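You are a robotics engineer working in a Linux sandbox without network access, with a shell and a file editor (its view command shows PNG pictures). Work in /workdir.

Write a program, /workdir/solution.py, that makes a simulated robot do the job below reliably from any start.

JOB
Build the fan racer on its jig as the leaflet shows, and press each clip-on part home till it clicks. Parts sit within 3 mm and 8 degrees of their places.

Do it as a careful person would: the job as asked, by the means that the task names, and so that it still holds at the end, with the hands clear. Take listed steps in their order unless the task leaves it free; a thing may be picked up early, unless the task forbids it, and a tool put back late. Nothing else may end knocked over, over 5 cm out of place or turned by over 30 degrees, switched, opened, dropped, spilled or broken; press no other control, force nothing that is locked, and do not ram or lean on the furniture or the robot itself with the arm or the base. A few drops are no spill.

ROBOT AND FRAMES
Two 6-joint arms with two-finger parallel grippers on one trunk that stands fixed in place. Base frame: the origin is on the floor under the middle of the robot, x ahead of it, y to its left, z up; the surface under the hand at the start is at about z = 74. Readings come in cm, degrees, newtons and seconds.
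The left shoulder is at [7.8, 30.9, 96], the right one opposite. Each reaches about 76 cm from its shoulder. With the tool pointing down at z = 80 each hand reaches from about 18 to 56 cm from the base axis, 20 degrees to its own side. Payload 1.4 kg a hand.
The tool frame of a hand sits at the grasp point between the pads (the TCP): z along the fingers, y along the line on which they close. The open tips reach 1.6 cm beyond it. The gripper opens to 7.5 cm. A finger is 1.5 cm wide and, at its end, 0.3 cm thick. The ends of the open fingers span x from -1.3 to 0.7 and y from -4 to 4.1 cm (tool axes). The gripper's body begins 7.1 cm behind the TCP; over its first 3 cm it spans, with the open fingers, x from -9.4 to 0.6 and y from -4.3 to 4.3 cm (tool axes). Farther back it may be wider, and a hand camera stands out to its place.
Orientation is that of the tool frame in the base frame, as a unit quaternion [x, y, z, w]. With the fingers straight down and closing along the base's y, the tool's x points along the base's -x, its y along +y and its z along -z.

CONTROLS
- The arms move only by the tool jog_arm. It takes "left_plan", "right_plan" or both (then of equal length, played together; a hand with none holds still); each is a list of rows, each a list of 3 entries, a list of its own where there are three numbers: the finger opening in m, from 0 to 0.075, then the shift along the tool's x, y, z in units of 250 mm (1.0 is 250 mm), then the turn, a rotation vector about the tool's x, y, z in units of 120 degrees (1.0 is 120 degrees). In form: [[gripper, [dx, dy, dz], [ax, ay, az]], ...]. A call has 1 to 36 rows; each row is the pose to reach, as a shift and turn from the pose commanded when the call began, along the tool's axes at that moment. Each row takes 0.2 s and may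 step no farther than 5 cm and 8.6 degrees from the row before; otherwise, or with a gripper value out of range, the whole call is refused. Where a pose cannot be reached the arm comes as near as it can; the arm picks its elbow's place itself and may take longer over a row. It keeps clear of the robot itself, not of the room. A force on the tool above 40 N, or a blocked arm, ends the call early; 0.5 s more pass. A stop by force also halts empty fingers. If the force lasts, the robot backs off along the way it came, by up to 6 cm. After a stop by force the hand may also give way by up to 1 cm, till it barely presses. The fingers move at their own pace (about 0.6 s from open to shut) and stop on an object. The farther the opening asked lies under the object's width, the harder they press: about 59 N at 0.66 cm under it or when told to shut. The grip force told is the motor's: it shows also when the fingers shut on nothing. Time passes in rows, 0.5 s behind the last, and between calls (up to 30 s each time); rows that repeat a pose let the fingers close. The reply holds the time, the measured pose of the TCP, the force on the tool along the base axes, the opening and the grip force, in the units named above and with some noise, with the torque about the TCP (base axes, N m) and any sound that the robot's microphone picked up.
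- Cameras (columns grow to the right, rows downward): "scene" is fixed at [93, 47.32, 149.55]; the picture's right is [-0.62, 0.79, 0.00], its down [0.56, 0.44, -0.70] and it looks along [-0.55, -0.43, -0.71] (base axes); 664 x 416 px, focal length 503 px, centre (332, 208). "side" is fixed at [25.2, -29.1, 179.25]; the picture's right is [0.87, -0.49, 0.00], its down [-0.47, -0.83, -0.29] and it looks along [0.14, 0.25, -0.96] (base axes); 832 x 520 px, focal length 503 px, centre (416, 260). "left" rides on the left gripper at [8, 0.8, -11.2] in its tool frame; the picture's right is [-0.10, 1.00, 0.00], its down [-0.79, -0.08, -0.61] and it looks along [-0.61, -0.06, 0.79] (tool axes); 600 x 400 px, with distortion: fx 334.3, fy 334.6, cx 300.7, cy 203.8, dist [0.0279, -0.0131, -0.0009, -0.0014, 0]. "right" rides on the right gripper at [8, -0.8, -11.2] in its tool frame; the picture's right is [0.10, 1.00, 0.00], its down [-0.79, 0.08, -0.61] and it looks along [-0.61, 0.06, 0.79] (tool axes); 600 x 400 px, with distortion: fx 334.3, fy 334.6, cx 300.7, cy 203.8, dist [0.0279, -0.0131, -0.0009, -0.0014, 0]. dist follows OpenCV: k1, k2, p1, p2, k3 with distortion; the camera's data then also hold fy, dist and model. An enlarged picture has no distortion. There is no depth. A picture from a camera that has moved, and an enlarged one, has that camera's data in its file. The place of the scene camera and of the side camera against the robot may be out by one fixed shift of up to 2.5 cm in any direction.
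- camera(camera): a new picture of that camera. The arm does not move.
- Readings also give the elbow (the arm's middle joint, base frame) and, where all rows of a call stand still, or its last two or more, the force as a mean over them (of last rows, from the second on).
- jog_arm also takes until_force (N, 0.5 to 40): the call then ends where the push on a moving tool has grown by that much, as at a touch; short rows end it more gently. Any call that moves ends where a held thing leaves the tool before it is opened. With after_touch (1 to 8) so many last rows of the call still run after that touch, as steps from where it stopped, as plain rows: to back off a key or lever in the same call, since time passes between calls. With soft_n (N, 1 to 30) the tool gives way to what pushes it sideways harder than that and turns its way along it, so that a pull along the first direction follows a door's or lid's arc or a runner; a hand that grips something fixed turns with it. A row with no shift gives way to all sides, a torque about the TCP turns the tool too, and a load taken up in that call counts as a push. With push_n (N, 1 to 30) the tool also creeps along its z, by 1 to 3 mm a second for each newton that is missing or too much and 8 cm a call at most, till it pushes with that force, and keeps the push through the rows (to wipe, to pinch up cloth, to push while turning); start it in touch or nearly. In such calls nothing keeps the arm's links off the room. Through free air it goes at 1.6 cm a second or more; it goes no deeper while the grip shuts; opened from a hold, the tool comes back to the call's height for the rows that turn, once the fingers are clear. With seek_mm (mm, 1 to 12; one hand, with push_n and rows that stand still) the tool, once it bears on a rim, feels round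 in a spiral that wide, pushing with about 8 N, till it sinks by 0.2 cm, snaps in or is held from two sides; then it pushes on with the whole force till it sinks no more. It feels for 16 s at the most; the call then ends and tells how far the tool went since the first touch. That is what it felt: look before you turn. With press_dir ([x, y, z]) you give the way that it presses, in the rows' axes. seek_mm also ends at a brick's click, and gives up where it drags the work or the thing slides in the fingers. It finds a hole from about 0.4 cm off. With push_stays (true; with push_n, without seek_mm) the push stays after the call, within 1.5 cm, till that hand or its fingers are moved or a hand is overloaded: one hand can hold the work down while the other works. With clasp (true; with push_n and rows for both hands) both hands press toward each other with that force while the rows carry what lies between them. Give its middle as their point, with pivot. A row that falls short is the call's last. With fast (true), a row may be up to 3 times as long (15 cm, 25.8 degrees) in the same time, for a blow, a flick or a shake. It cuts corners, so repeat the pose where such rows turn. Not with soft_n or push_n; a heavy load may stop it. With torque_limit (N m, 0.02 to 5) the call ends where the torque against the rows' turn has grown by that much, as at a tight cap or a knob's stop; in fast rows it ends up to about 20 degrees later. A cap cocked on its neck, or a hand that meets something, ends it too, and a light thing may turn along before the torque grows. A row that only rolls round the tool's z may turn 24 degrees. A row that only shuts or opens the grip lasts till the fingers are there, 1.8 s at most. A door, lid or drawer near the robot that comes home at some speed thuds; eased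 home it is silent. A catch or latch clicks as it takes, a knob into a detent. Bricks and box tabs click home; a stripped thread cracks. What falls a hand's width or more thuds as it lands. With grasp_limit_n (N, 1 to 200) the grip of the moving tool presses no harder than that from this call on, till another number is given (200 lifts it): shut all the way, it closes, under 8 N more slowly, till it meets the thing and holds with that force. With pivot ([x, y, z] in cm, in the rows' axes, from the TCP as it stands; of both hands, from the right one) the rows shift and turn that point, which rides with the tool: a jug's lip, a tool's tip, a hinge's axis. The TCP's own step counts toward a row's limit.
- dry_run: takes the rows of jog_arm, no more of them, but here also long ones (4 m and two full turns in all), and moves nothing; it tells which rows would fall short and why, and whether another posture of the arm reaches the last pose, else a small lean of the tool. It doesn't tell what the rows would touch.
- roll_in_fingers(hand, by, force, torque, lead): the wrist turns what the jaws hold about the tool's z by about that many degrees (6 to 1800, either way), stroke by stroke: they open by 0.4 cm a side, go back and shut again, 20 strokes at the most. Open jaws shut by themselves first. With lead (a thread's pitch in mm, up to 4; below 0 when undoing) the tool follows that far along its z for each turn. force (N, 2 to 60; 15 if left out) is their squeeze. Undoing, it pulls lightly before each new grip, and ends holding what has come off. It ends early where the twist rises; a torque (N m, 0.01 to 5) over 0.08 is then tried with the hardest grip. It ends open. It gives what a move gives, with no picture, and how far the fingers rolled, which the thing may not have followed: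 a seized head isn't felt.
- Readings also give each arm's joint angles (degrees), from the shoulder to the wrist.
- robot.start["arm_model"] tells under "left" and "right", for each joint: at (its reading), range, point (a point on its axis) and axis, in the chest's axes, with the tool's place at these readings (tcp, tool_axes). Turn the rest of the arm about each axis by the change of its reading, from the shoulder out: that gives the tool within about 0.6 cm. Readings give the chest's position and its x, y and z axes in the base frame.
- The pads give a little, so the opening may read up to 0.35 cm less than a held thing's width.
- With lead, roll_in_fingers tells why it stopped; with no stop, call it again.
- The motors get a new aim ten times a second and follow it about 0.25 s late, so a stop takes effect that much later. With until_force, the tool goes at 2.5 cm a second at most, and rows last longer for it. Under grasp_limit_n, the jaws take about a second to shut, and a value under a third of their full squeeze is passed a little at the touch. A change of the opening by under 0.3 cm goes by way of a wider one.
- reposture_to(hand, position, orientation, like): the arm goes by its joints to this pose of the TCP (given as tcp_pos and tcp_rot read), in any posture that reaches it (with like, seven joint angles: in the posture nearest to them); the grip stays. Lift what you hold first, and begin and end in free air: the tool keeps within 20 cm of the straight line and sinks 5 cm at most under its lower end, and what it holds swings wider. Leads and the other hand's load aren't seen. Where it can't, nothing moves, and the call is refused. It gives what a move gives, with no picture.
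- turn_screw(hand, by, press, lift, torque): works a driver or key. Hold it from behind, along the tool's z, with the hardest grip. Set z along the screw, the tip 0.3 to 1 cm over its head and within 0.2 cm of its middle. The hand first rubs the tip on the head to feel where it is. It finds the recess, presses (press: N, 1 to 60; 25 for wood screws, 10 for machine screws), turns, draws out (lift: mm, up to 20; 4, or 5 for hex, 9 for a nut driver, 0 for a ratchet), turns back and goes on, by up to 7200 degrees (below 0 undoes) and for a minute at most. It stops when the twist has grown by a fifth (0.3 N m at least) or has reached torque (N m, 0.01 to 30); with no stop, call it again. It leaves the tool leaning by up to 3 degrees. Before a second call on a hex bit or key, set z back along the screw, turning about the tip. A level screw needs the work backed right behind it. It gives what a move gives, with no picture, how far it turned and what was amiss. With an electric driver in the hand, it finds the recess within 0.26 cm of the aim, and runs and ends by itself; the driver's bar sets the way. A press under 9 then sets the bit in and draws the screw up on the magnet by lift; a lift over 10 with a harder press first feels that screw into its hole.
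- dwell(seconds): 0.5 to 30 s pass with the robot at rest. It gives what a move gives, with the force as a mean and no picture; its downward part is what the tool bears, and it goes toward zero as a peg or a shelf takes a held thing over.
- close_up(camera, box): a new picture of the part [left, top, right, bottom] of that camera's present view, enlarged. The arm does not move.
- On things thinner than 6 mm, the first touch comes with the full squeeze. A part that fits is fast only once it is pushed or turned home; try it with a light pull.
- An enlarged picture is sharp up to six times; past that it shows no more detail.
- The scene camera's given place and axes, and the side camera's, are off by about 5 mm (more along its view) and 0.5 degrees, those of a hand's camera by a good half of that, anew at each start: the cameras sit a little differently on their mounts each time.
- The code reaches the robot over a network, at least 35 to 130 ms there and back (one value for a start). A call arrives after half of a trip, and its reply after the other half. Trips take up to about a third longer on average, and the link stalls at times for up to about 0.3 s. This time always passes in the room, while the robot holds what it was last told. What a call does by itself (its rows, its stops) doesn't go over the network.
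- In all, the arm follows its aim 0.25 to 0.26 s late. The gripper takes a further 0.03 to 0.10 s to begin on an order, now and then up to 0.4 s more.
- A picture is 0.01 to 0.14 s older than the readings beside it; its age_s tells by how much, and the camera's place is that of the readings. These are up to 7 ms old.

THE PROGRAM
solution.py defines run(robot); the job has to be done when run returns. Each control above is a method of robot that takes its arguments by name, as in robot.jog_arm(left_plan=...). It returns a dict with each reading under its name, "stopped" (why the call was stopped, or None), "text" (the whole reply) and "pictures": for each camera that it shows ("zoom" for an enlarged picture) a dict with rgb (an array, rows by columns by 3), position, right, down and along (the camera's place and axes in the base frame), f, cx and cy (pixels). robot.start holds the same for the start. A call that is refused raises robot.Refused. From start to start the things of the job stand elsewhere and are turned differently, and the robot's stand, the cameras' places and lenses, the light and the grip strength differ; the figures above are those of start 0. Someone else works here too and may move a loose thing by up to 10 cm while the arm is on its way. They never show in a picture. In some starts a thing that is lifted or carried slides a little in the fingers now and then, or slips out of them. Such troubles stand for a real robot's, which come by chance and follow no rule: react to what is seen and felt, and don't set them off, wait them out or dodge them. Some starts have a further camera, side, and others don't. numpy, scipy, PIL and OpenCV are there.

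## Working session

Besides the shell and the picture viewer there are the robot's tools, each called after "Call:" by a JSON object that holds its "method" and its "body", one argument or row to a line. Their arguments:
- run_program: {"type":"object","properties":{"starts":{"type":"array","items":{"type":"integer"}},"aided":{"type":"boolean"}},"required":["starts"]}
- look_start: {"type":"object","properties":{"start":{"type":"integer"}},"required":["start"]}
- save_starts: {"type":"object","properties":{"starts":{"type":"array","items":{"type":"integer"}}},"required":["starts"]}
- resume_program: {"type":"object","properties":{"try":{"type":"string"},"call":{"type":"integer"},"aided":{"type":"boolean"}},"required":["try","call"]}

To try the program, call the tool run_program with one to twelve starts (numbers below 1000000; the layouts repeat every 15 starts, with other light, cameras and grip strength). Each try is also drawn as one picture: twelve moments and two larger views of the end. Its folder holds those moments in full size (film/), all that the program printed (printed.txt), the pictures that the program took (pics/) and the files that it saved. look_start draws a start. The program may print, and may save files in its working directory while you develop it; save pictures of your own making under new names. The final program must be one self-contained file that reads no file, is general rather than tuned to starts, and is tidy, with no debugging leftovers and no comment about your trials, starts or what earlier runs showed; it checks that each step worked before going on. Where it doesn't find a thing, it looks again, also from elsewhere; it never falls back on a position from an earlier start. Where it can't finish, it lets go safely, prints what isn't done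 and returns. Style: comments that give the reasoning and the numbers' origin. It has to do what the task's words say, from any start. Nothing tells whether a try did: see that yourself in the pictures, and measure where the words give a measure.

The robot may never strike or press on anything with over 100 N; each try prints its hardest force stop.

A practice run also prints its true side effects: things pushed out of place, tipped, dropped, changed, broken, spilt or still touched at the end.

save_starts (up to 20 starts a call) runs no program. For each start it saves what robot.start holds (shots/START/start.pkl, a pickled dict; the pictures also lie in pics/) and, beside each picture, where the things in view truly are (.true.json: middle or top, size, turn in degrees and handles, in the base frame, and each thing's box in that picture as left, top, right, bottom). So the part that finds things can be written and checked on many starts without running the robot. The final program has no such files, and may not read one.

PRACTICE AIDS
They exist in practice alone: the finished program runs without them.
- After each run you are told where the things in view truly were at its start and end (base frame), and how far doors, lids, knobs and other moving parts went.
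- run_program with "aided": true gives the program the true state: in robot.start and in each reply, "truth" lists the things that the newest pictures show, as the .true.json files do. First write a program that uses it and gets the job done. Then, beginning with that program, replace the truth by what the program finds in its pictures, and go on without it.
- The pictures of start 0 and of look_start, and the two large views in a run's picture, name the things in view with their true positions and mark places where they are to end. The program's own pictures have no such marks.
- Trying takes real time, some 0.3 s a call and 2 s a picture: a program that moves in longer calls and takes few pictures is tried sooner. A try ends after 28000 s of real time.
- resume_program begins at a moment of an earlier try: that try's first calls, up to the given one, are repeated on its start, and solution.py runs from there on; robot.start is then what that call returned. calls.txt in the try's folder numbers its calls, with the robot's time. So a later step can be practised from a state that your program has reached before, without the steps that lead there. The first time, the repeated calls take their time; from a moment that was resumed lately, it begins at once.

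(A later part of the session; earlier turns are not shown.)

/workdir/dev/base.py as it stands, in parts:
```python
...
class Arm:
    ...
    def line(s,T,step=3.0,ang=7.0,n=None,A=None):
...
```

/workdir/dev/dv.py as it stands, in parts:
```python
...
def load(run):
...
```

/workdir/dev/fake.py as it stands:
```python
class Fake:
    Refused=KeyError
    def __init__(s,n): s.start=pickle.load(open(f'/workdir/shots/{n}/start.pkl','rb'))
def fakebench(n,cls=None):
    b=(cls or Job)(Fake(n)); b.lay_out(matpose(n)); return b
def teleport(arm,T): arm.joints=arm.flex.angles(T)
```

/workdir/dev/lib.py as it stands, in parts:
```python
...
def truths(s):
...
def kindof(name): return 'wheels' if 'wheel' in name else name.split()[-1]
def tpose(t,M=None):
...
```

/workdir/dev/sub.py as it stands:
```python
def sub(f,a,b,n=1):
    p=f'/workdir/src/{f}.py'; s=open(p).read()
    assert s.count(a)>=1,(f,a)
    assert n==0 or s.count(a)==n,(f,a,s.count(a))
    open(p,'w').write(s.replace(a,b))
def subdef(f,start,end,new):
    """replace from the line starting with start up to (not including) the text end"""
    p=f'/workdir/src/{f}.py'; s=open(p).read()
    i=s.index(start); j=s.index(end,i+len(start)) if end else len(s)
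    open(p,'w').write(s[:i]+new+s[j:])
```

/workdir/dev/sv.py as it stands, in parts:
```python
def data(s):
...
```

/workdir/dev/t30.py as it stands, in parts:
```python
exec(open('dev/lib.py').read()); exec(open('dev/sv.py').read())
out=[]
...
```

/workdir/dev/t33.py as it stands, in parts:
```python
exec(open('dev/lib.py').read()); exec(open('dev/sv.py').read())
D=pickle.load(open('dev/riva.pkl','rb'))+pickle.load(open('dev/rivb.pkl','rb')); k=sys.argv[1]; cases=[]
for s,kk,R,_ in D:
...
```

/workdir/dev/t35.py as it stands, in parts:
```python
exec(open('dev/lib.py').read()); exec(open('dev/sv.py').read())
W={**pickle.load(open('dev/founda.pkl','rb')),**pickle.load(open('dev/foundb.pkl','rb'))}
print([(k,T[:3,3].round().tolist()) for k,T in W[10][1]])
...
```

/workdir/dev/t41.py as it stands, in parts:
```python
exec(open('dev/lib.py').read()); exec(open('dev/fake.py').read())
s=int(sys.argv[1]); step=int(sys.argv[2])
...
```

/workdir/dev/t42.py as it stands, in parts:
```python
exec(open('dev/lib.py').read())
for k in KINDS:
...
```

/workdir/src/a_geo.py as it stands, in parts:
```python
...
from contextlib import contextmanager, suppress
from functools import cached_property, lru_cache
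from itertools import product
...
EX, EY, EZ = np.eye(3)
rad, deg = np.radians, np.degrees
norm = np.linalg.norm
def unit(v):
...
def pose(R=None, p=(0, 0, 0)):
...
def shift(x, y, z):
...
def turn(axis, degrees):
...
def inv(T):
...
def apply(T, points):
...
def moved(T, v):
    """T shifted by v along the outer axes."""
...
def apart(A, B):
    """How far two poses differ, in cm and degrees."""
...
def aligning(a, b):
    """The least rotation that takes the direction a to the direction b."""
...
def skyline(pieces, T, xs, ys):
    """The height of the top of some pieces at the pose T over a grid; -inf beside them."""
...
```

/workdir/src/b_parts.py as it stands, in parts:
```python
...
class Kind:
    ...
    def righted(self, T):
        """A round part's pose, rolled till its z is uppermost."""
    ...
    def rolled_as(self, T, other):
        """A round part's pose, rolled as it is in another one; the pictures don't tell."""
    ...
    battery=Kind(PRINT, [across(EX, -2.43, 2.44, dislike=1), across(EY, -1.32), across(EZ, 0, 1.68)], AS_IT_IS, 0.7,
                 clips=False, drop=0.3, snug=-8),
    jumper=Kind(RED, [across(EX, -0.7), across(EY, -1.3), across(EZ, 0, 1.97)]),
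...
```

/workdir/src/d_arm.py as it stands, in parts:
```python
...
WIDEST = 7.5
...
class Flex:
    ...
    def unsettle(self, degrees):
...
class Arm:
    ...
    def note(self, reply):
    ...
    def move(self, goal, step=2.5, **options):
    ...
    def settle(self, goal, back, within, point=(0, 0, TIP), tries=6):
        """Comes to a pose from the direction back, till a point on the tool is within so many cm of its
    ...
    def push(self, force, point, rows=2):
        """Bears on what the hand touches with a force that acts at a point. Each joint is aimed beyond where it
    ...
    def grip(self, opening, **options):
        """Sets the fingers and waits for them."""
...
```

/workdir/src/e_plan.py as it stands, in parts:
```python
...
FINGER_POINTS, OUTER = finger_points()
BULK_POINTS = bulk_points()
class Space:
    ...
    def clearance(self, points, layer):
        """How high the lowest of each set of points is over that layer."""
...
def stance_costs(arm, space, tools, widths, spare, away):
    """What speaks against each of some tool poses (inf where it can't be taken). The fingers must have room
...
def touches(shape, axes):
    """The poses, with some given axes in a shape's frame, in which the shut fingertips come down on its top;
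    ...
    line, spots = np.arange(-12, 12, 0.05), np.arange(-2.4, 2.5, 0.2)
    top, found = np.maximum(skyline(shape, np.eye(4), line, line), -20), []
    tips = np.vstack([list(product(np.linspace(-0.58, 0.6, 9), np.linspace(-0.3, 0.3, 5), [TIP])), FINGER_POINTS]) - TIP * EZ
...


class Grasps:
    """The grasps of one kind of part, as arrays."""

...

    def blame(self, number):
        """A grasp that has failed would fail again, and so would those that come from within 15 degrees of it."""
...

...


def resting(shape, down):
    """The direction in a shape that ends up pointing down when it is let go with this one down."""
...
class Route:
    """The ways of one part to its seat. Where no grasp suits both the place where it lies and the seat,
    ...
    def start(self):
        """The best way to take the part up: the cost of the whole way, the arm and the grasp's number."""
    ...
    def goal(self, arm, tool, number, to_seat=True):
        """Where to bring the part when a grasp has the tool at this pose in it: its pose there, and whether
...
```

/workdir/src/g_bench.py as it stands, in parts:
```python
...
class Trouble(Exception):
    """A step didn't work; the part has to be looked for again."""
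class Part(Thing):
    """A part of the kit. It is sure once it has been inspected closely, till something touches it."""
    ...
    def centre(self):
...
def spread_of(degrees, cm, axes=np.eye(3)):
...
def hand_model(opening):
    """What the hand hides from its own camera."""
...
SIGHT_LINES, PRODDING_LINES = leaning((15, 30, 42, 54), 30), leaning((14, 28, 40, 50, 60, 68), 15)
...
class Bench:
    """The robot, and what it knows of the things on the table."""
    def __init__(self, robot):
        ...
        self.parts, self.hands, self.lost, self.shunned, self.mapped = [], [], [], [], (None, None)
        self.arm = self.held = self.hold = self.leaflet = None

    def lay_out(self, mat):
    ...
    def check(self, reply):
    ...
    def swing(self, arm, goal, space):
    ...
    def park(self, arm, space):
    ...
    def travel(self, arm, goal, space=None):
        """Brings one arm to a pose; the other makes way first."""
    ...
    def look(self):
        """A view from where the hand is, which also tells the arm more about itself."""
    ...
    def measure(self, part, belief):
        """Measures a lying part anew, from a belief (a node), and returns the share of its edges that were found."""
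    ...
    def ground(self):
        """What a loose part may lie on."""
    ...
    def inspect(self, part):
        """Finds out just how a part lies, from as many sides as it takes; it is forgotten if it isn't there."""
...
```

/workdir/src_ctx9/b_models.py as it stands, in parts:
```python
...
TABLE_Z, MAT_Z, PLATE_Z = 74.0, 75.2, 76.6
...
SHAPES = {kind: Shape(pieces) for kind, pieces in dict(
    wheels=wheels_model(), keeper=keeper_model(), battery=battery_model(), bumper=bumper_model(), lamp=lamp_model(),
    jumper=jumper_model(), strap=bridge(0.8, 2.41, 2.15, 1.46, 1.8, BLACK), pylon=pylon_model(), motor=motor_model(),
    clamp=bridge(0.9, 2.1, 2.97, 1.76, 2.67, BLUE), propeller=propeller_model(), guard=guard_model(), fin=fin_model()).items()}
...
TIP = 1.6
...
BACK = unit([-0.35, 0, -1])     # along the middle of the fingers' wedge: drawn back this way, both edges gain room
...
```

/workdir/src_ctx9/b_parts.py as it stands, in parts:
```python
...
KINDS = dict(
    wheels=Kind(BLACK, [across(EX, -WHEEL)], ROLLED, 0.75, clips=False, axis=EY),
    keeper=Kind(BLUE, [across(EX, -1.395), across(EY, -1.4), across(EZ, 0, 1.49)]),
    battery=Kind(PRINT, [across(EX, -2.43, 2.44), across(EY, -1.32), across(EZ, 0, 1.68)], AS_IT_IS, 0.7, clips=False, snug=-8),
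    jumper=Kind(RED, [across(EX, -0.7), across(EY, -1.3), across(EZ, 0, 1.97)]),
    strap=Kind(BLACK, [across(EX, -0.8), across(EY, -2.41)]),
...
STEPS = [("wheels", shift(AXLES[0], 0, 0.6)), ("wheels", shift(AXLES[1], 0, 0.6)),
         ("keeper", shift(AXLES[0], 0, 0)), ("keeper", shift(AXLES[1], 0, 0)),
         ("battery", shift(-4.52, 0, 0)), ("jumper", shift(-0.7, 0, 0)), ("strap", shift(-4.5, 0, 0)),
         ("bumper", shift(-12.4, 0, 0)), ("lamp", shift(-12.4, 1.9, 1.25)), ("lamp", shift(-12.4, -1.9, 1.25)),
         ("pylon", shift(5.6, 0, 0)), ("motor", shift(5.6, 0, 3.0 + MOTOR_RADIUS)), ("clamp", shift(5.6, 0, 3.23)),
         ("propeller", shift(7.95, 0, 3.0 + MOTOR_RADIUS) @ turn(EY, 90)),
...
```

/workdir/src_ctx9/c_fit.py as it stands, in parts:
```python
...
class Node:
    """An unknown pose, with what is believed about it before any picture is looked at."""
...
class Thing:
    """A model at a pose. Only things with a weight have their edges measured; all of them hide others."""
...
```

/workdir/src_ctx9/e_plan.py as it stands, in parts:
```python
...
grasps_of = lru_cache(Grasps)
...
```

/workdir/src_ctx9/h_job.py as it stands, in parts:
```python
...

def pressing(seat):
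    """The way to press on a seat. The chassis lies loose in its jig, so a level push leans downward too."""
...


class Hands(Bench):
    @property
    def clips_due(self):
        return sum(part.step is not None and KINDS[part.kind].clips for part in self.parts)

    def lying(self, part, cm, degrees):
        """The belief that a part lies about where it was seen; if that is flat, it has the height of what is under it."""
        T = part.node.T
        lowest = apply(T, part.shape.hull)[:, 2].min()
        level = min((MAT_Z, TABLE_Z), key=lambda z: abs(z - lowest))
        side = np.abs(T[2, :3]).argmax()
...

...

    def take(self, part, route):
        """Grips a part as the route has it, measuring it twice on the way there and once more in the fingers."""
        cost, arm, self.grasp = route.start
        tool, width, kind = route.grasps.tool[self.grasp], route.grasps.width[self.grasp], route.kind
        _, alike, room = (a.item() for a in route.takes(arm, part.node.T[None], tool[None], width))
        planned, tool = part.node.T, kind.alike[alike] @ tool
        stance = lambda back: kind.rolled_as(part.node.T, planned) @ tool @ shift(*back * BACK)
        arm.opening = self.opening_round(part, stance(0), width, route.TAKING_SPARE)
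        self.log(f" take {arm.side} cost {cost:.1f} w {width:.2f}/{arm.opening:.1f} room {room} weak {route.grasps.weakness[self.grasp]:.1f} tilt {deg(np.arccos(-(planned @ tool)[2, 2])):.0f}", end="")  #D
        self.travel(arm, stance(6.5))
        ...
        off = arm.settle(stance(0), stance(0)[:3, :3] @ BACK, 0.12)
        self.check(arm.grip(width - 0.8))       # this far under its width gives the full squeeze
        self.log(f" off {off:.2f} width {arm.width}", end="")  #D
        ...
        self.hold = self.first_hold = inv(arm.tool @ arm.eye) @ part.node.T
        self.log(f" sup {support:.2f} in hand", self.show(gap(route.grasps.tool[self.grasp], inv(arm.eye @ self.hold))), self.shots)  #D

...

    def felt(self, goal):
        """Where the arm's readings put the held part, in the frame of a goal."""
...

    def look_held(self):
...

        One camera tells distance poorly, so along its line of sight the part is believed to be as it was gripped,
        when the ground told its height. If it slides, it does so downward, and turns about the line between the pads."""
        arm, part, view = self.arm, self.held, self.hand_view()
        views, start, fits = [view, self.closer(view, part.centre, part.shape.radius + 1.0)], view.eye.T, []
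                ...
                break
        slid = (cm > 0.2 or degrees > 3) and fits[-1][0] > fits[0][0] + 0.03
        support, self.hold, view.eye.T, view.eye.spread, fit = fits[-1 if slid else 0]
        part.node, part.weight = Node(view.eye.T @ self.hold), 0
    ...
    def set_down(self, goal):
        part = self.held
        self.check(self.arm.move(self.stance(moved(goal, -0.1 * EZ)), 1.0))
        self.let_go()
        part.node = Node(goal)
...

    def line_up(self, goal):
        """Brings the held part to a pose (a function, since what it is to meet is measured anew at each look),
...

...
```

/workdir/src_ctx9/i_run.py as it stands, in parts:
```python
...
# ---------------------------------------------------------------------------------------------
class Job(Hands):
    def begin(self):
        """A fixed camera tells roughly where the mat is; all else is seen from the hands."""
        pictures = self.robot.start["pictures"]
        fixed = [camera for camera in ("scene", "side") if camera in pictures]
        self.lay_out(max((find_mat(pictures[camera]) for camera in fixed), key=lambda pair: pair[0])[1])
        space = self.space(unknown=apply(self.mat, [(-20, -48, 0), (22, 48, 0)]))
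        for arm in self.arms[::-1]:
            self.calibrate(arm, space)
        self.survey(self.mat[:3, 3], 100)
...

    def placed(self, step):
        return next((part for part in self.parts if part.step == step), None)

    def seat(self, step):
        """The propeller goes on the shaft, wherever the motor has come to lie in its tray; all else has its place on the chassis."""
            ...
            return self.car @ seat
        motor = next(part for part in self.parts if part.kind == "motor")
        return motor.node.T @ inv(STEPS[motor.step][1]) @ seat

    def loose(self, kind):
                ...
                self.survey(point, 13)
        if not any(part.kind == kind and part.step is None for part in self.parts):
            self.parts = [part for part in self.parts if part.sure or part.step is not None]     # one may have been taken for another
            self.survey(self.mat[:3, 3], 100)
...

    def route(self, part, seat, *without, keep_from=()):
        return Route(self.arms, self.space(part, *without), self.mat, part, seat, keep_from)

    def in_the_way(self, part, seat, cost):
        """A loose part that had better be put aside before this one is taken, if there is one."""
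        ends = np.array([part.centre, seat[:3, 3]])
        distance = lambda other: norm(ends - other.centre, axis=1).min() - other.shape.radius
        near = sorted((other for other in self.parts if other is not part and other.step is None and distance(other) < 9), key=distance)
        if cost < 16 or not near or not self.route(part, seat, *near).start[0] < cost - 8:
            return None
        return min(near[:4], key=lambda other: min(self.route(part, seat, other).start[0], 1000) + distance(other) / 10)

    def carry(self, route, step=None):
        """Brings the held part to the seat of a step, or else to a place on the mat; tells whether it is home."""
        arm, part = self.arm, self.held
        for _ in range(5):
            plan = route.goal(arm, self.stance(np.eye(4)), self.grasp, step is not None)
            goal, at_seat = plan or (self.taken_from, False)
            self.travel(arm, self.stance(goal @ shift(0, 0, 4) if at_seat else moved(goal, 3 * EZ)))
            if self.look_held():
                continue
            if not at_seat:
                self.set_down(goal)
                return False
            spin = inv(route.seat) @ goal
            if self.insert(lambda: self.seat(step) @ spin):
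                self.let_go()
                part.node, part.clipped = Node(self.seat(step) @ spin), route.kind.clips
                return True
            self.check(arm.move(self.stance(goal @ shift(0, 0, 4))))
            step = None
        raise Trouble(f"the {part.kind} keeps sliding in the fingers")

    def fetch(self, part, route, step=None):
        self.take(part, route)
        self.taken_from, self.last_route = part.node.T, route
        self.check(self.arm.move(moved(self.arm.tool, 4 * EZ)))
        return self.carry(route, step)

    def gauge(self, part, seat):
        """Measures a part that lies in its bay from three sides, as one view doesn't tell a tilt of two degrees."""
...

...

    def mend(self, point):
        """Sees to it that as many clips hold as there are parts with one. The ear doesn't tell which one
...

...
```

```bash
cd /workdir && python3 - <<'E'
exec(open('/workdir/dev/sub.py').read())
sub('b_parts','clips=False, drop=0.3, snug=-8','clips=False, drop=0.2, snug=-8')
subdef('h_job','def pressing(seat):','class Hands(','')
sub('h_job','''class Hands(Bench):
''','''class Hands(Bench):
    def __init__(self, robot):
        super().__init__(robot)
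        self.grasp = self.first_hold = self.width = None
        self.jostled = False

    def one(self, kind):
        return next(part for part in self.parts if part.kind == kind)

''')
subdef('h_job','        tool, width, kind = route.grasps.tool','        stance = lambda','''        width, kind, planned = route.grasps.width[self.grasp], route.kind, part.node.T
        tool = inv(planned) @ route.first_stance
''')
sub('h_job',' room {room} weak',' weak')
subdef('h_job','        self.check(arm.grip(width - 0.8))','        self.log(f" sup {support','''        # Gently at first, so that a part that slips out isn't shot away; 0.8 cm under its width gives the full squeeze.
        for newtons in (10, 200):
            self.check(arm.grip(width - 0.8 - kind.tabs, grasp_limit_n=newtons))
            self.log(f" g{arm.width}/{arm.reply[arm.side + '_grasp_force']:.0f}", end="")  #D
        self.log(f" off {off:.2f}", end="")  #D
        short = width - 0.12 - arm.width        # the pads give by 0.12 cm
        if not -0.4 < short < 0.4 + kind.tabs:
            route.grasps.blame(self.grasp)
            raise Trouble(f"the fingers didn't shut on the {part.kind} as they should")
        arm.flex.unsettle(0.1)
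        shoved = 0.12 + 0.4 * abs(short)
        support = self.measure(part, Node(part.node.T, spread=spread_of(2.5, (shoved, shoved, 0.05))))
        # From here on the part's frame is that of the look-alike which was gripped.
        part.node = Node(kind.rolled_as(part.node.T, planned) @ route.facing)
        self.held, self.width, self.jostled = part, arm.width, False
        self.hold = self.first_hold = inv(arm.tool @ arm.eye) @ part.node.T
''')
sub('h_job','''    def felt(self, goal):''','''    def shifted_to(self, goal):
        """The same, but with the tool's axes kept: in a stretched arm the least turn costs the joints a long way."""
        return moved(self.arm.tool, goal[:3, 3] - (self.arm.tool @ self.arm.eye @ self.hold)[:3, 3])

    def felt(self, goal):''')
sub('h_job','''when the ground told its height. If it slides, it does so downward, and turns about the line between the pads."""''',
'''when the ground told its height. If it slides, it does so downward, and turns about the line between the pads.
        A turn alone is easily seen where there is none, so it is believed only once the part has met something."""''')
subdef('h_job','        slid = (cm > 0.2','        support, self.hold','''        aside = norm(np.cross(apply(hold, part.shape.middle) - apply(self.first_hold, part.shape.middle), sight))
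        slid = fits[-1][0] > fits[0][0] + 0.03 and (aside > 0.16 or (cm > 0.2 or degrees > 3) and (self.jostled or fits[0][0] < 0.25))
        if len(fits) > 1 and not slid and (cm > 0.2 or degrees > 3): self.log(f" (noslid {fits[0][0]:.2f}>{fits[1][0]:.2f} {cm:.2f} {degrees:.0f})", end="")  #D
''')
sub('h_job','''        self.check(self.arm.move(self.stance(moved(goal, -0.1 * EZ)), 1.0))
''','''        self.arm.move(self.stance(moved(goal, -0.1 * EZ)), 1.0)
''')
subdef('h_job','    def line_up(',None,'''    def line_up(self, goal, snaps):
        """Brings the held part to a pose (a function, since what it is to meet is measured anew at each look),
        till it is seen within a millimetre of it. It is turned only higher up, and not at all once it has snapped in."""
        arm = self.arm
        self.check(arm.move(self.stance(goal() @ shift(0, 0, 0.4))))
        self.look_held()
        for _ in range(4):
            if apart(self.stance(goal()), arm.tool)[1] > 0.8:
                self.check(arm.move(self.stance(goal() @ shift(0, 0, 0.5))))
            tool = self.shifted_to(goal())
            self.check(arm.move(tool))
            if self.robot.snaps == snaps:
                arm.settle(tool, goal()[:3, 2], 0.06, (arm.eye @ self.hold)[:3, 3])
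            if self.robot.snaps > snaps:
                return
            self.look_held()
            self.log(" (%.2f,%.2f)" % tuple(self.felt(goal())[:2]), end="")  #D
            if norm(self.felt(goal())[:2]) < 0.09:
                return

    def press(self, goal, snaps):
        """Bears on the held part ever harder, till it clicks or is low enough to be let go; or till it shows that it
        stands on something, or slides away. The clips take at 5 N or less, and more only pops those beside them."""
        arm, kind, force = self.arm, KINDS[self.held.kind], 0
        for harder in (3, 6, 10, None):
            height = self.felt(goal)[2] + GIVE * force
            self.log(f" F{force}:%.2f,%.2f,{height:.2f}" % tuple(self.felt(goal)[:2]), end="")  #D
            clicked = self.robot.clicks > self.clips_due or self.robot.snaps > snaps and height < kind.lead - 0.25
            home = kind.clips and clicked or (kind.drop or not kind.clips) and height < 0.2 + kind.drop
            stuck = force >= 6 and height > (kind.lead - 0.3 if kind.clips else 0)
            if home or stuck or height < -0.4 or harder is None or arm.reply["stopped"]:
                break
            force = harder
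            arm.push(-force * goal[:3, 2], apply(goal, (0, 0, 0.4)))
        if home and kind.snug:
            force = 4
            arm.push(kind.snug * goal[:3, 0] - force * goal[:3, 2], apply(goal, (0, 0, 0.4)))
            self.log(" snug %.2f,%.2f,%.2f" % tuple(self.felt(goal)), end="")  #D
        if force or arm.reply["stopped"]:
            arm.push(np.zeros(3), goal[:3, 3])
            arm.flex.unsettle(0.1)
        return home or kind.clips and self.robot.snaps > snaps and height < kind.lead - 0.25

    def insert(self, goal):
        """Feels the held part into its seat and lets go of it there. A peg finds its hole from about 1.5 mm off;
        after each miss the next try aims at the place that is then the likeliest.

        A clip that takes while it is held tears at what it sits on. So one that may be let go early is, and is
        pressed home afterwards."""
        arm, part, kind = self.arm, self.held, KINDS[self.held.kind]
        spots = np.mgrid[-10:11, -10:11].reshape(2, -1).T * 0.05
        catch = lambda aim, blur: 1 / (1 + np.exp((norm(spots - aim, axis=-1) - 0.15) / blur))
        odds, aim = (1 + (norm(spots, axis=1) / 0.28) ** 2) ** -3.0, np.zeros(2)
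        for _ in range(6):
            self.log(f"  in {aim}", end="")  #D
            snaps = self.robot.snaps
            self.line_up(lambda: goal() @ shift(*aim, kind.lead + 0.25), snaps)
            if self.robot.snaps == snaps:
                arm.move(self.shifted_to(goal() @ shift(*aim, kind.clips * kind.drop or -0.1)), 0.5)
            tried, self.jostled = self.felt(goal())[:2], True
            home = self.press(goal(), snaps)
            self.log(" HOME" if home else " miss", self.shots)  #D
            if home:
                self.let_go()
                part.node, part.clipped = Node(goal()), kind.clips and self.robot.snaps > snaps
                return True
            odds *= (1 - 0.7 * catch(aim, 0.03)) * (1 - 0.6 * catch(tried, 0.03))
            aim = spots[(catch(spots[:, None], 0.05) @ odds).argmax()]
            self.check(arm.move(self.shifted_to(goal() @ shift(*self.felt(goal())[:2], kind.lead + 0.6)), 0.7))
        self.check(arm.move(self.stance(goal() @ shift(0, 0, 4))))
        return False

    def plan_touch(self, part, arms, dislike=0):
        """The best way to rest the shut fingertips on the top of a part that sits on the car: an arm, its tool's
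        pose and the point touched; None if there is no way. Dislike may speak against each of PRODDING_LINES."""
        T, space, options = part.node.T, self.space(part), []
        top = apply(T, (0, 0, part.shape.hull[:, 2].max() + 0.5))
        top[2] = max(top[2], space.height(top) + 0.5)
        trials = shift(*top) @ PRODDING_LINES @ shift(0, 0, -TIP)
        for arm in arms:
            rough = stance_costs(arm, space, trials, 0, 0, 0 * EZ)
            fine = np.isfinite(rough) & (trials[:, :3, 2] @ T[:3, 2] < -0.3)
            for k in np.flatnonzero(fine)[np.argsort((rough + dislike)[fine])]:
                tools, points, doubts = touches(part.shape, T[:3, :3].T @ trials[k, :3, :3])
                tools, points = T @ tools, apply(T, points)
                best = [n for n in np.argsort(doubts) if space.height(points[n]) < points[n, 2]][:25]
                costs = stance_costs(arm, space, tools[best], 0, 0, 3 * T[:3, 2]) + doubts[best]
                options += [(cost + (np.zeros(len(trials)) + dislike)[k] + (arm is not self.arm), arm, tools[n], points[n])
                            for cost, n in zip(costs, best) if np.isfinite(cost)]
        plan = min(options, key=lambda option: option[0], default=None)
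        if plan: self.log(f" touch {part.kind} {plan[1].side} {plan[0]:.1f} at", apply(inv(T), plan[3]).round(1), "z", (plan[2][:3, 2] @ self.car[:3, :3]).round(1), end="")  #D
        return plan and plan[1:]

    def touch(self, tool, back):
        """Brings the shut fingertips from 3 cm back to a pose in which they rest on something."""
        for stand_off in (1.0, 0.5):
            self.look()
            self.check(self.arm.move(moved(tool, stand_off * back)))
        self.arm.settle(moved(tool, 0.5 * back), back, 0.1)
        self.check(self.arm.move(moved(tool, -0.1 * back), 0.4))
        self.log(" %.2f,%.2f,%.2f" % tuple((self.arm.tool[:3, 3] - tool[:3, 3]) @ self.car[:3, :3]), end="")  #D

    @contextmanager
    def steadying(self, part, stance):
        """A push on the propeller would tip the pylon off its pegs. So while one hand works on it, at about
        some stance, the other one bears down on the clamp, leaning in from the car's front."""
        worker, held, plan = self.arm, self.held, None
        helper = next(arm for arm in self.arms if arm is not worker)
        if part.kind == "propeller":
            self.hands = [Thing(hand_model(worker.width), stance, 0)]
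            plan = self.plan_touch(self.one("clamp"), [helper], 6 * np.abs(PRODDING_LINES[:, :3, 2] @ self.car[:3, 0] - 0.6))
        try:
            if plan:
                self.arm, self.held, helper.opening = helper, None, 0.0
                try:
                    self.swing(helper, moved(plan[1], 3 * EZ), self.space())
                    self.touch(plan[1], EZ)
                    for force in (5, 11):
                        if apart(helper.tool, plan[1])[0] < 0.7:        # else it has slid off
                            helper.push(-force * EZ, plan[2])
                        self.log(" %.2f,%.2f,%.2f" % tuple((helper.tool[:3, 3] - plan[1][:3, 3]) @ self.car[:3, :3]), end="")  #D
                    self.log(" holds", helper.force, self.shots)  #D
                finally:
                    self.arm, self.held = worker, held
            self.hands = [Thing(hand_model(0), helper.tool, 0)] * bool(plan)
            yield
        finally:
            self.hands = []
            if plan:
                helper.note(max(worker.reply, helper.reply, key=lambda reply: reply["time"]))
                self.log(" helper %.2f,%.2f,%.2f" % tuple((helper.tool[:3, 3] - plan[1][:3, 3]) @ self.car[:3, :3]), helper.force, end="")  #D
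                helper.push(np.zeros(3), plan[2])
                helper.move(moved(helper.tool, 3 * EZ), 1.0)

    def prod(self, part, forces):
        """Presses a part that sits in its seat home with the shut fingertips. A clip takes only if the part itself is pressed."""
        plan, seat, snaps = self.plan_touch(part, self.arms), part.node.T, self.robot.snaps
        if not plan:
            self.log(" no way to prod", part.kind)  #D
            return
        arm, tool, point = plan
        arm.opening = 0.0
        self.travel(arm, moved(tool, 3 * seat[:3, 2]))
        with self.steadying(part, tool):
            self.touch(tool, seat[:3, 2])
            for force in forces:
                if self.robot.clicks >= self.clips_due or arm.reply["stopped"] or apart(arm.tool, tool)[0] > 0.7:
                    break
                arm.push(force * unit(apply(seat, -3 * EZ) - point), point)
                self.log(f" F{force}:%.2f,%.2f,%.2f" % tuple((arm.tool[:3, 3] - tool[:3, 3]) @ self.car[:3, :3]), end="")  #D
            arm.push(np.zeros(3), point)
            self.check(arm.move(moved(arm.tool, 3 * seat[:3, 2]), 1.0))
        part.clipped |= self.robot.snaps > snaps
        self.log("", self.shots)  #D

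    def recover(self):
        """Gets the hand clear after a step has gone wrong. A part that has left the fingers lies about under them;
        one that has clicked is let go where it is."""
        arm, part = self.arm, self.held
        if part and arm.width < arm.opening + min(0.3, self.width / 2):
            self.held, part.sure = None, False
            part.node = Node(arm.tool @ arm.eye @ self.hold)
            part.node = Node(moved(part.node.T, (MAT_Z + 1 - part.centre[2]) * EZ))
        elif part and self.robot.clicks > self.clips_due:
            self.held, part.sure = None, False
        if self.held:
            arm.move(moved(arm.tool, 2 * (self.car[:3, 0] if part.kind == "propeller" else EZ)))
        else:
            if arm.width > arm.opening + 0.2:       # the fingers press on something
                arm.grip(arm.width + 1.0)
            arm.move(arm.tool @ shift(*4 * BACK * (arm.tool[2, 3] < MAT_Z + 10)), 1.0)
''')
E
python3 - <<'E'
import pickle,glob
f=glob.glob('/workdir/runs/025*/**/*.pkl',recursive=True)+glob.glob('/workdir/runs/016*/**/*.pkl',recursive=True); print(f[:3])
E
sed -n 1,12p runs/025_start*/calls.txt | cut -c1-600 | head -20
```

```text
['/workdir/runs/016_start2/log.pkl', '/workdir/runs/016_start17/log.pkl']
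1 0.8 s reposture_to
2 3.2 s jog_arm
3 4.2 s jog_arm
4 5.4 s jog_arm
5 6.4 s jog_arm
6 7.5 s jog_arm
7 9.9 s jog_arm
8 10.9 s jog_arm
9 12.1 s jog_arm
10 13.1 s jog_arm
11 14.2 s jog_arm
12 16.6 s jog_arm
```

```bash
cd /workdir && python3 - <<'E'
exec(open('/workdir/dev/sub.py').read())
subdef('e_plan','    top, found = np.maximum(skyline(shape','class Grasps:','''    top, cross = np.maximum(skyline(shape, np.eye(4), line, line), -20), cv2.getStructuringElement(cv2.MORPH_CROSS, (3, 3))
    tips = np.vstack([list(product(np.linspace(-0.58, 0.6, 9), np.linspace(-0.3, 0.3, 5), [TIP])), FINGER_POINTS]) - TIP * EZ
    found = [(np.zeros((0, 4, 4)), np.zeros((0, 3)), np.zeros(0))]
    for R in axes:
        points = (tips @ R.T).astype(np.float32)
        rows, columns = (np.round((spots[:, None] + points[:, k] - line[0]) / 0.05).astype(int) for k in (0, 1))
        lifts = top[rows[:, None], columns] - points[:, 2]
        lift = lifts.max(-1)
        middles, bearing = np.dstack([*np.meshgrid(spots, spots, indexing="ij"), lift]), lifts > lift[..., None] - 0.04
        touched = middles + bearing.astype(np.float32) @ points / bearing.sum(-1, keepdims=True)
        doubt = 12 * np.maximum(cv2.dilate(lift, cross) - lift, lift - cv2.erode(lift, cross)) + 1.5 * norm(touched[..., :2], axis=-1)
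        good = (doubt < 7) & (lift > 0)
        tools = np.tile(pose(R), (good.sum(), 1, 1))
        tools[:, :3, 3] = middles[good] - TIP * R[:, 2]
        found.append((tools, touched[good], doubt[good]))
    return [np.concatenate(column) for column in zip(*found)]


''')
subdef('h_job','    def plan_touch(','        if plan: self.log','''    def plan_touch(self, part, arms, dislike=lambda tools: 0):
        """The best way to rest the shut fingertips on the top of a part that sits on the car: an arm, its tool's
        pose and the point touched; None if there is no way. Only leans that an arm can take there are weighed."""
        T, space, options = part.node.T, self.space(part), []
        top = apply(T, (0, 0, part.shape.hull[:, 2].max() + 0.5))
        top[2] = max(top[2], space.height(top) + 0.5)
        trials = shift(*top) @ PRODDING_LINES[PRODDING_LINES[:, :3, 2] @ T[:3, 2] < -0.3] @ shift(0, 0, -TIP)
        for arm in arms:
            axes = trials[np.isfinite(stance_costs(arm, space, trials, 0, 0, 0 * EZ)), :3, :3]
            tools, points, costs = touches(part.shape, T[:3, :3].T @ axes)
            tools, points = T @ tools, apply(T, points)
            bare = np.flatnonzero(space.height(points) < points[:, 2])
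            tools, points, costs = (a[bare[np.argsort(costs[bare])[:15000]]] for a in (tools, points, costs))
            costs += stance_costs(arm, space, tools, 0, 0, 3 * T[:3, 2]) + dislike(tools) + (arm is not self.arm)
            if np.isfinite(costs).any():
                options.append((costs.min(), arm, tools[costs.argmin()], points[costs.argmin()]))
        plan = min(options, key=lambda option: option[0], default=None)
''')
sub('h_job','[helper], 6 * np.abs(PRODDING_LINES[:, :3, 2] @ self.car[:3, 0] - 0.6))','[helper], lambda tools: 6 * np.abs(tools[:, :3, 2] @ self.car[:3, 0] - 0.6))')
sub('a_geo','from functools import cached_property, lru_cache','from functools import cache, cached_property')
# ---- i_run
subdef('i_run','class Job(Hands):','        pictures = self','''class Job(Hands):
    def __init__(self, robot):
        super().__init__(robot)
        self.grasps_of, self.searches = cache(Grasps), 0
        self.taken_by = self.taken_from = None

    def begin(self):
        """A fixed camera tells roughly where the mat is; all else is seen from the hands."""
''')
sub('i_run','''        motor = next(part for part in self.parts if part.kind == "motor")
        return motor''','''        motor = self.one("motor")
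        return motor''')
sub('i_run','''        if not any(part.kind == kind and part.step is None for part in self.parts):
''','''        if not any(part.kind == kind and part.step is None for part in self.parts) and self.searches < 4:
            self.searches += 1
''')
subdef('i_run','    def route(self','    def gauge(','''    def route(self, part, seat, *without, keep_from=()):
        return Route(self.arms, self.space(part, *without), self.mat, part, self.grasps_of(part.kind), seat, keep_from)

    def put_aside(self, route):
        """The route of a loose part that had better be put aside before the one of this route is taken, if there is one."""
        part, seat = route.part, route.seat
        ends = [part.centre, seat[:3, 3]]
        distance = lambda other: norm(ends - other.centre, axis=1).min() - other.shape.radius
        near = sorted((other for other in self.parts if other is not part and other.step is None and distance(other) < 9), key=distance)
        free = route.start[0] > 17 and near and self.route(part, seat, *near)
        if not free or not free.start[0] < route.start[0] - 8:
            return None
        other = min(near[:4], key=lambda other: min(self.route(part, seat, other).start[0], 1000) + distance(other) / 10)
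        self.log(" aside", other.kind)  #D
        if not other.sure:
            self.inspect(other)
        body = apply(free.first_stance, BULK_POINTS.mean(0) * (1, 1, 0.7))
        return self.route(other, self.car @ next(T for kind, T in STEPS if kind == other.kind), keep_from=[*ends, body])

    def carry(self, step=None):
        """Brings the held part to the seat of a step, or else to a place on the mat; tells whether it is home."""
        arm, part, route = self.arm, self.held, self.taken_by
        for _ in range(5):
            plan = route.goal(arm, self.stance(np.eye(4)), self.grasp, step is not None)
            goal, at_seat = plan or (self.taken_from, False)
            self.travel(arm, self.stance(goal @ shift(0, 0, 4) if at_seat else moved(goal, 3 * EZ)))
            if self.look_held():
                continue
            if not at_seat:
                self.set_down(goal)
                return False
            spin = inv(route.seat) @ goal
            with self.steadying(part, self.stance(goal)):
                if self.insert(lambda: self.seat(step) @ spin):
                    return True
            route.grasps.blame(self.grasp)
            step = None
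        raise Trouble(f"the {part.kind} keeps sliding in the fingers")

    def fetch(self, route, step=None):
        self.take(route)
        self.taken_by, self.taken_from = route, route.part.node.T
        self.check(self.arm.move(moved(self.arm.tool, 4 * EZ)))
        return self.carry(step)

    def empty_hand(self):
        """Sets down what is still held after a mishap; if that fails too, where it was taken from, and unseen."""
        if self.held and not self.guarded(self.carry) and self.held:
            self.travel(self.arm, self.stance(moved(self.taken_from, 3 * EZ)))
            self.look()
            self.set_down(self.taken_from)

''')
subdef('i_run','    def mend(self',None,'''    def mend(self, step):
        """Sees to it that as many clips hold as there are parts with one. The ear doesn't tell which one has popped.
        First come those that never clicked, then what the step's part sits on, then those nearest to it; the
        propeller late, as pressing it takes both hands. All are pressed lightly before any is pressed hard."""
        clipping = [part for part in self.parts if part.step is not None and KINDS[part.kind].clips]
        host, point = KINDS[STEPS[step][0]].host, self.seat(step)[:3, 3]
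        clipping.sort(key=lambda part: (part.clipped, part.kind != host, norm(part.node.T[:3, 3] - point) + 6 * (part.kind == "propeller")))
        for part, hard in [(part, False) for part in clipping[:3]] + [(part, part.kind not in ("lamp", "propeller")) for part in clipping]:
            if self.robot.clicks < self.clips_due:
                self.prod(part, (4, 8, 12) if hard else (3, 6))
        for part in clipping:       # one may have come off its pegs
            if self.robot.clicks < self.clips_due:
                step, part.step, part.weight, part.clipped = part.step, None, 0, False
                self.inspect(part)
                self.accept(part, step)

    def attempt(self, step):
        """One go at a step: it may get the part to its seat, or only nearer to that."""
        kind = STEPS[step][0]
        if kind == "propeller":     # the clamp may have shifted the motor; the looks with the propeller in hand refine this
            motor = self.one("motor")
            if not motor.node.free:
                self.gauge(motor, self.seat(motor.step))
                motor.node, motor.weight = Node(motor.node.T, spread=spread_of(0.5, 0.04)), 1.0
        candidates, seat = self.loose(kind), self.seat(step)
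        part = candidates[0]
        if len(candidates) > 1:
            part = min(candidates, key=lambda p: min(self.route(p, seat).start[0], 1000) * (norm(p.centre - seat[:3, 3]) > 2.5))
        if not part.sure:
            self.inspect(part)
            if self.lost or norm(part.node.T[:3, 3] - seat[:3, 3]) < 0.55 and self.accept(part, step):
                return
        part.clipped = False
        route = self.route(part, seat)
        route = self.put_aside(route) or route
        if not np.isfinite(route.start[0]):
            self.swivel(route)
        elif self.fetch(route, step if route.part is part else None):
            support = self.measure(part, Node(part.node.T, 0.15, 2))
            self.log(f" end {support:.2f}", end="")  #D
            if support > 0.2 or self.robot.clicks > self.clips_due:
                self.accept(part, step)

    def swivel(self, route):
        """Where no grasp fits a part as it lies, one may fit askew; the closing fingers then turn it their way."""
        part, T = route.part, route.part.node.T
        part.sure, centre, options = False, part.centre, []
        for degrees in (15, -15, 30, -30):
            part.node = Node(shift(*centre) @ turn(EZ, degrees) @ shift(*-centre) @ T)
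            askew = self.route(part, route.seat)
            if np.isfinite(askew.start[0]):
                options.append((askew.start[0] + abs(degrees) / 5, askew.start[1], askew.first_stance, askew.grasps.width[askew.start[2]]))
        part.node = Node(T)
        if not options:
            raise Trouble(f"the {part.kind} can't be gripped where it lies")
        _, arm, tool, width = min(options, key=lambda option: option[0])
        self.log(" swivel", arm.side, [round(o[0]) for o in options])  #D
        arm.opening = wide = self.opening_round(part, tool, width, 0.9)
        self.travel(arm, tool @ shift(*6.5 * BACK))
        for back in (2.5, 0):
            self.look()
            self.check(arm.move(tool @ shift(*back * BACK), 1.0))
        arm.grip(width - 0.3, grasp_limit_n=10)
        arm.grip(wide)
        self.check(arm.move(tool @ shift(*4.5 * BACK), 1.0))

    def guarded(self, action, *arguments):
        """Tells whether an action went without a mishap; after one, the hand is got clear."""
        try:
            action(*arguments)
            return True
        except (Trouble, self.robot.refused) as trouble:
            self.log(" TROUBLE", trouble, self.shots)  #D
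            self.trouble = trouble
        with suppress(self.robot.refused):
            self.recover()
        return False

    @property
    def left(self):
        return [step for step in range(len(STEPS)) if all(part.step != step for part in self.parts)]

    @property
    def done(self):
        return not self.left and self.robot.clicks >= self.clips_due

    def work(self):
        """Goes at the first step that isn't done, again and again; twelve goes at one step are the most."""
        goes, step = [0] * len(STEPS), 0
        while goes[step] < 12 and not self.done:
            if self.guarded(self.empty_hand) and self.guarded(self.mend, step) and self.left and self.robot.clicks >= self.clips_due:
                step = self.left[0]
                if not goes[step]: self.log(f"STEP {step} {STEPS[step][0]} t={self.arm.reply['time']:.0f} cpu={time.process_time():.0f}")  #D
                self.guarded(self.attempt, step)
            goes[step] += 1

    def leave(self):
        self.empty_hand()
        for arm in self.arms:
            self.park(arm, self.space())


def run(robot):
    job = Job(robot)
    if any(job.guarded(job.begin) for _ in range(3)):
        job.work()
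    if not any(job.guarded(job.leave) for _ in range(3)) and job.held:
        job.arm.grip(WIDEST)
    if job.done:
        print("The fan racer is built.")
        return
    print("Not fitted:", ", ".join(STEPS[step][0] for step in job.left) or "nothing")
    print(f"{job.robot.clicks} of {job.clips_due} fitted clips are home. The last mishap: {job.trouble}")
''')
subdef('i_run','    def placed(self','    def seat(','')
sub('i_run','self.taken_by = self.taken_from = None','self.taken_by = self.taken_from = self.trouble = None')
sub('h_job','''    def take(self, part, route):''','''    def take(self, route):''')
sub('h_job','''        width, kind, planned = route.grasps.width[self.grasp], route.kind, part.node.T
''','''        part, width, kind, planned = route.part, route.grasps.width[self.grasp], route.kind, route.part.node.T
''')
sub('g_bench','''        self.arm = self.held = self.hold = self.leaflet = None
''','''        self.arm, self.held, self.hold, self.leaflet = self.arms[0], None, None, None
''')
E
cat > dev/t37.py <<'E'
exec(open('dev/lib.py').read()); exec(open('dev/fake.py').read())
W={**pickle.load(open('dev/founda.pkl','rb')),**pickle.load(open('dev/foundb.pkl','rb'))}
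D=pickle.load(open('dev/riva.pkl','rb'))+pickle.load(open('dev/rivb.pkl','rb')); exec(open('dev/sv.py').read())
Bench.log=staticmethod(lambda *a,**k:None); G=cache(Grasps)
for s in map(int,sys.argv[1:]):
    b=fakebench(s); b.grasps_of=G; M=b.mat; t0=time.time(); out=[]
    b.leaflet=M@W[s][0] if s in W else M@shift(21,0,-1.2); g=b.ground()
    for t in truths(s):
        k=kindof(t['name']); T=tpose(t,M)
        if t['tilt'] and k not in('motor','propeller') and s in W:
            T=min((M@X for kk,X in W[s][1] if kk==k),key=lambda X:norm(X[:3,3]-T[:3,3])); d=data(s)
            for ss,kk,R,_ in D:
                if ss==s and kk==k:
                    r=max(R,key=lambda r:r['A']-.15*r['N']); X=inv(d['D'])@r['T']
                    if norm(X[:3,3]-T[:3,3])<4: T=X
            if (s,k)==(10,'strap'): T=shift(*t['centre'])@turn(EZ,3)@turn(EY,90)@shift(0,0,-1.07)
        elif t['tilt'] and k not in('motor','propeller'): T=moved(T,-g.clearance(apply(T,SHAPES[k].hull),0)*EZ)
        b.parts.append(Part(k,KINDS[k].righted(T))); b.parts[-1].sure=True
    for step,(k,_) in enumerate(STEPS):
        o=''; t1=time.time()
        for hop in range(5):
            seat=b.seat(step); c=[p for p in b.parts if p.kind==k and p.step is None]
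            part=min(c,key=lambda p:b.route(p,seat).start[0]) if len(c)>1 else c[0]; route=b.route(part,seat); mine=part
            r2=b.put_aside(route)
            if r2: o+='(%.0f %s aside)'%(route.start[0],r2.part.kind); route=r2; part=r2.part
            cost,arm,n=route.start; o+='%s%.0f'%(arm.side[0],cost)
            if not np.isfinite(cost):
                o+='!!(take %.0f seat %.0f)'%tuple(min(c.min() for c in x.values()) for x in(route.taking,route.seating))
                T=part.node.T; ce=part.centre; op=[]
                for dg in (15,-15,30,-30):
                    part.node=Node(shift(*ce)@turn(EZ,dg)@shift(*-ce)@T); op.append((b.route(part,seat).start[0]+abs(dg)/5,part.node))
                o+=str([round(c) if c<1e9 else None for c,_ in op]); c,part.node=min(op,key=lambda x:x[0])
                if c<1e9: continue
                break
            if k in('motor','battery'): o+='w%.1f'%route.grasps.width[n]
            goal,fin=route.goal(arm,route.grasps.tool[n],n)
            if fin: break
            o+='>' if goal[2,2]>.999 else '>t%.0f>'%deg(np.arccos(goal[2,2]))
            down=resting(part.shape,-goal[2,:3]) if goal[2,2]<.999 else -EZ; T=pose(aligning(goal[:3,:3]@down,-EZ)@goal[:3,:3],goal[:3,3]); T[2,3]+=MAT_Z-apply(T,part.shape.hull)[:,2].min(); part.node=Node(T)
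        mine.node,mine.step=Node(seat),step; out.append(k[:4]+':'+o+('[%.0fs]'%(time.time()-t1) if time.time()-t1>9 else ''))
    print(s,'x%.0f'%b.car[0,3],'%.0fs'%(time.time()-t0),*out,flush=True)
E
(timeout 560 python3 dev/t37.py 3 11 0 1 2 4 5 > /tmp/a.txt 2>&1 &  timeout 560 python3 dev/t37.py 6 7 8 9 10 12 13 14 > /tmp/b.txt 2>&1; wait); cat /tmp/a.txt /tmp/b.txt
```

```text
3 x60 42s whee:l7 whee:r8 keep:l14 keep:l9 batt:l23w2.6>l16w2.6 jump:linf!!(take inf seat 8)[None, None, 34, None]l28>l12 stra:l10 bump:l15>l8 lamp:l11 lamp:l12 pylo:r13>r6 moto:r15w4.4 clam:r11 prop:(inf guard aside)r13>r8 fin:r8 guar:r7
11 x60 9s whee:l8 whee:r8 keep:r18 keep:l19>r6 batt:l36w2.6>r30w4.9 jump:r10 stra:r8 bump:l11 lamp:l13 lamp:r12 pylo:r7 moto:r15w4.4 clam:r8 prop:(inf guard aside)r12>r10 fin:r13>r7 guar:r6
0 x55 10s whee:l7 whee:l7 keep:l11 keep:r6 batt:l7w2.6 jump:l9 stra:l6 bump:l10 lamp:l9 lamp:l8 pylo:r12 moto:r14w4.4 clam:r6 prop:(inf guard aside)r12>r8 fin:r19>r5 guar:r6
1 x50 10s whee:l7 whee:l7 keep:l10 keep:r8 batt:r11w2.6>r5w2.6 jump:r5 stra:r4 bump:l6 lamp:l8 lamp:l9 pylo:r5 moto:r9w2.8 clam:r4 prop:(inf guard aside)r11>r8 fin:r3 guar:r6
2 x50 10s whee:l7 whee:l7 keep:l8 keep:l6 batt:r6w2.6 jump:r6 stra:l4 bump:l6 lamp:l7 lamp:l8 pylo:l12>r5 moto:r10w2.8 clam:r4 prop:(inf guard aside)r11>r8 fin:r7 guar:r6
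4 x50 12s whee:l7 whee:l9 keep:r11 keep:r5 batt:r5w2.6 jump:r20>t13>r4 stra:r4 bump:l6 lamp:l9 lamp:l11 pylo:r4 moto:r9w2.8 clam:r3 prop:(inf guard aside)r11>r7 fin:r3 guar:r6
5 x55 10s whee:l7 whee:l7 keep:l11 keep:l12>l6 batt:l6w2.6 jump:l25 stra:r10>l5 bump:l5 lamp:l9 lamp:l26 pylo:r7 moto:r15w4.4 clam:r6 prop:(inf guard aside)r12>r8 fin:r8 guar:r6
6 x50 42s whee:l7 whee:l9 keep:l13 keep:l8 batt:r8w2.6 jump:r4 stra:r5 bump:l17>t90>l8 lamp:r11 lamp:r11 pylo:r4 moto:r9w2.8 clam:r3 prop:(inf guard aside)r11>r7 fin:r3 guar:r6
7 x55 11s whee:l7 whee:l7 keep:l11 keep:l7 batt:l6w2.6 jump:r19>t13>l8 stra:l6 bump:l6 lamp:l10 lamp:l11 pylo:r7 moto:r14w4.4 clam:r5 prop:(inf guard aside)r12>r8 fin:r4 guar:r6
8 x50 9s whee:l7 whee:l9 keep:l8 keep:l5 batt:l6w2.6 jump:r6 stra:r5 bump:l5 lamp:l7 lamp:l9 pylo:r5 moto:r9w2.8 clam:r4 prop:(inf guard aside)r11>r8 fin:r4 guar:r6
9 x50 9s whee:l7 whee:l8 keep:l11 keep:r6 batt:l6w2.6 jump:r5 stra:r4 bump:l6 lamp:l8 lamp:l8 pylo:r5 moto:r9w2.8 clam:r4 prop:(inf guard aside)r11>r8 fin:r3 guar:r6
10 x55 12s whee:l7 whee:l7 keep:l10 keep:l6 batt:r15w2.6>l5w2.6 jump:l17>l6 stra:l15>t13>l5 bump:l6 lamp:l8 lamp:l15 pylo:r5 moto:r15w4.4 clam:l11 prop:(inf guard aside)r12>(inf fin aside)r10>r8 fin:r5 guar:r6
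12 x50 10s whee:l7 whee:l7 keep:l7 keep:l5 batt:l6w2.6 jump:r9 stra:l4 bump:l5 lamp:l8 lamp:l9 pylo:r11>r5 moto:r11w2.8 clam:r4 prop:(inf guard aside)r11>(inf fin aside)r9>r8 fin:r4 guar:r6
13 x50 12s whee:l7 whee:l7 keep:l10 keep:l7 batt:l6w2.6 jump:l6 stra:l5 bump:l6 lamp:l8 lamp:l11 pylo:r18>t74>l11>r4 moto:r9w2.8 clam:r3 prop:(inf guard aside)r11>r8 fin:r3 guar:r6
14 x55 8s whee:l7 whee:l8 keep:l12 keep:l8 batt:l9w2.6 jump:l10 stra:r7 bump:l7 lamp:r13 lamp:l13 pylo:r11>r5 moto:r14w4.4 clam:r5 prop:(inf guard aside)r11>r8 fin:r4 guar:r6
```

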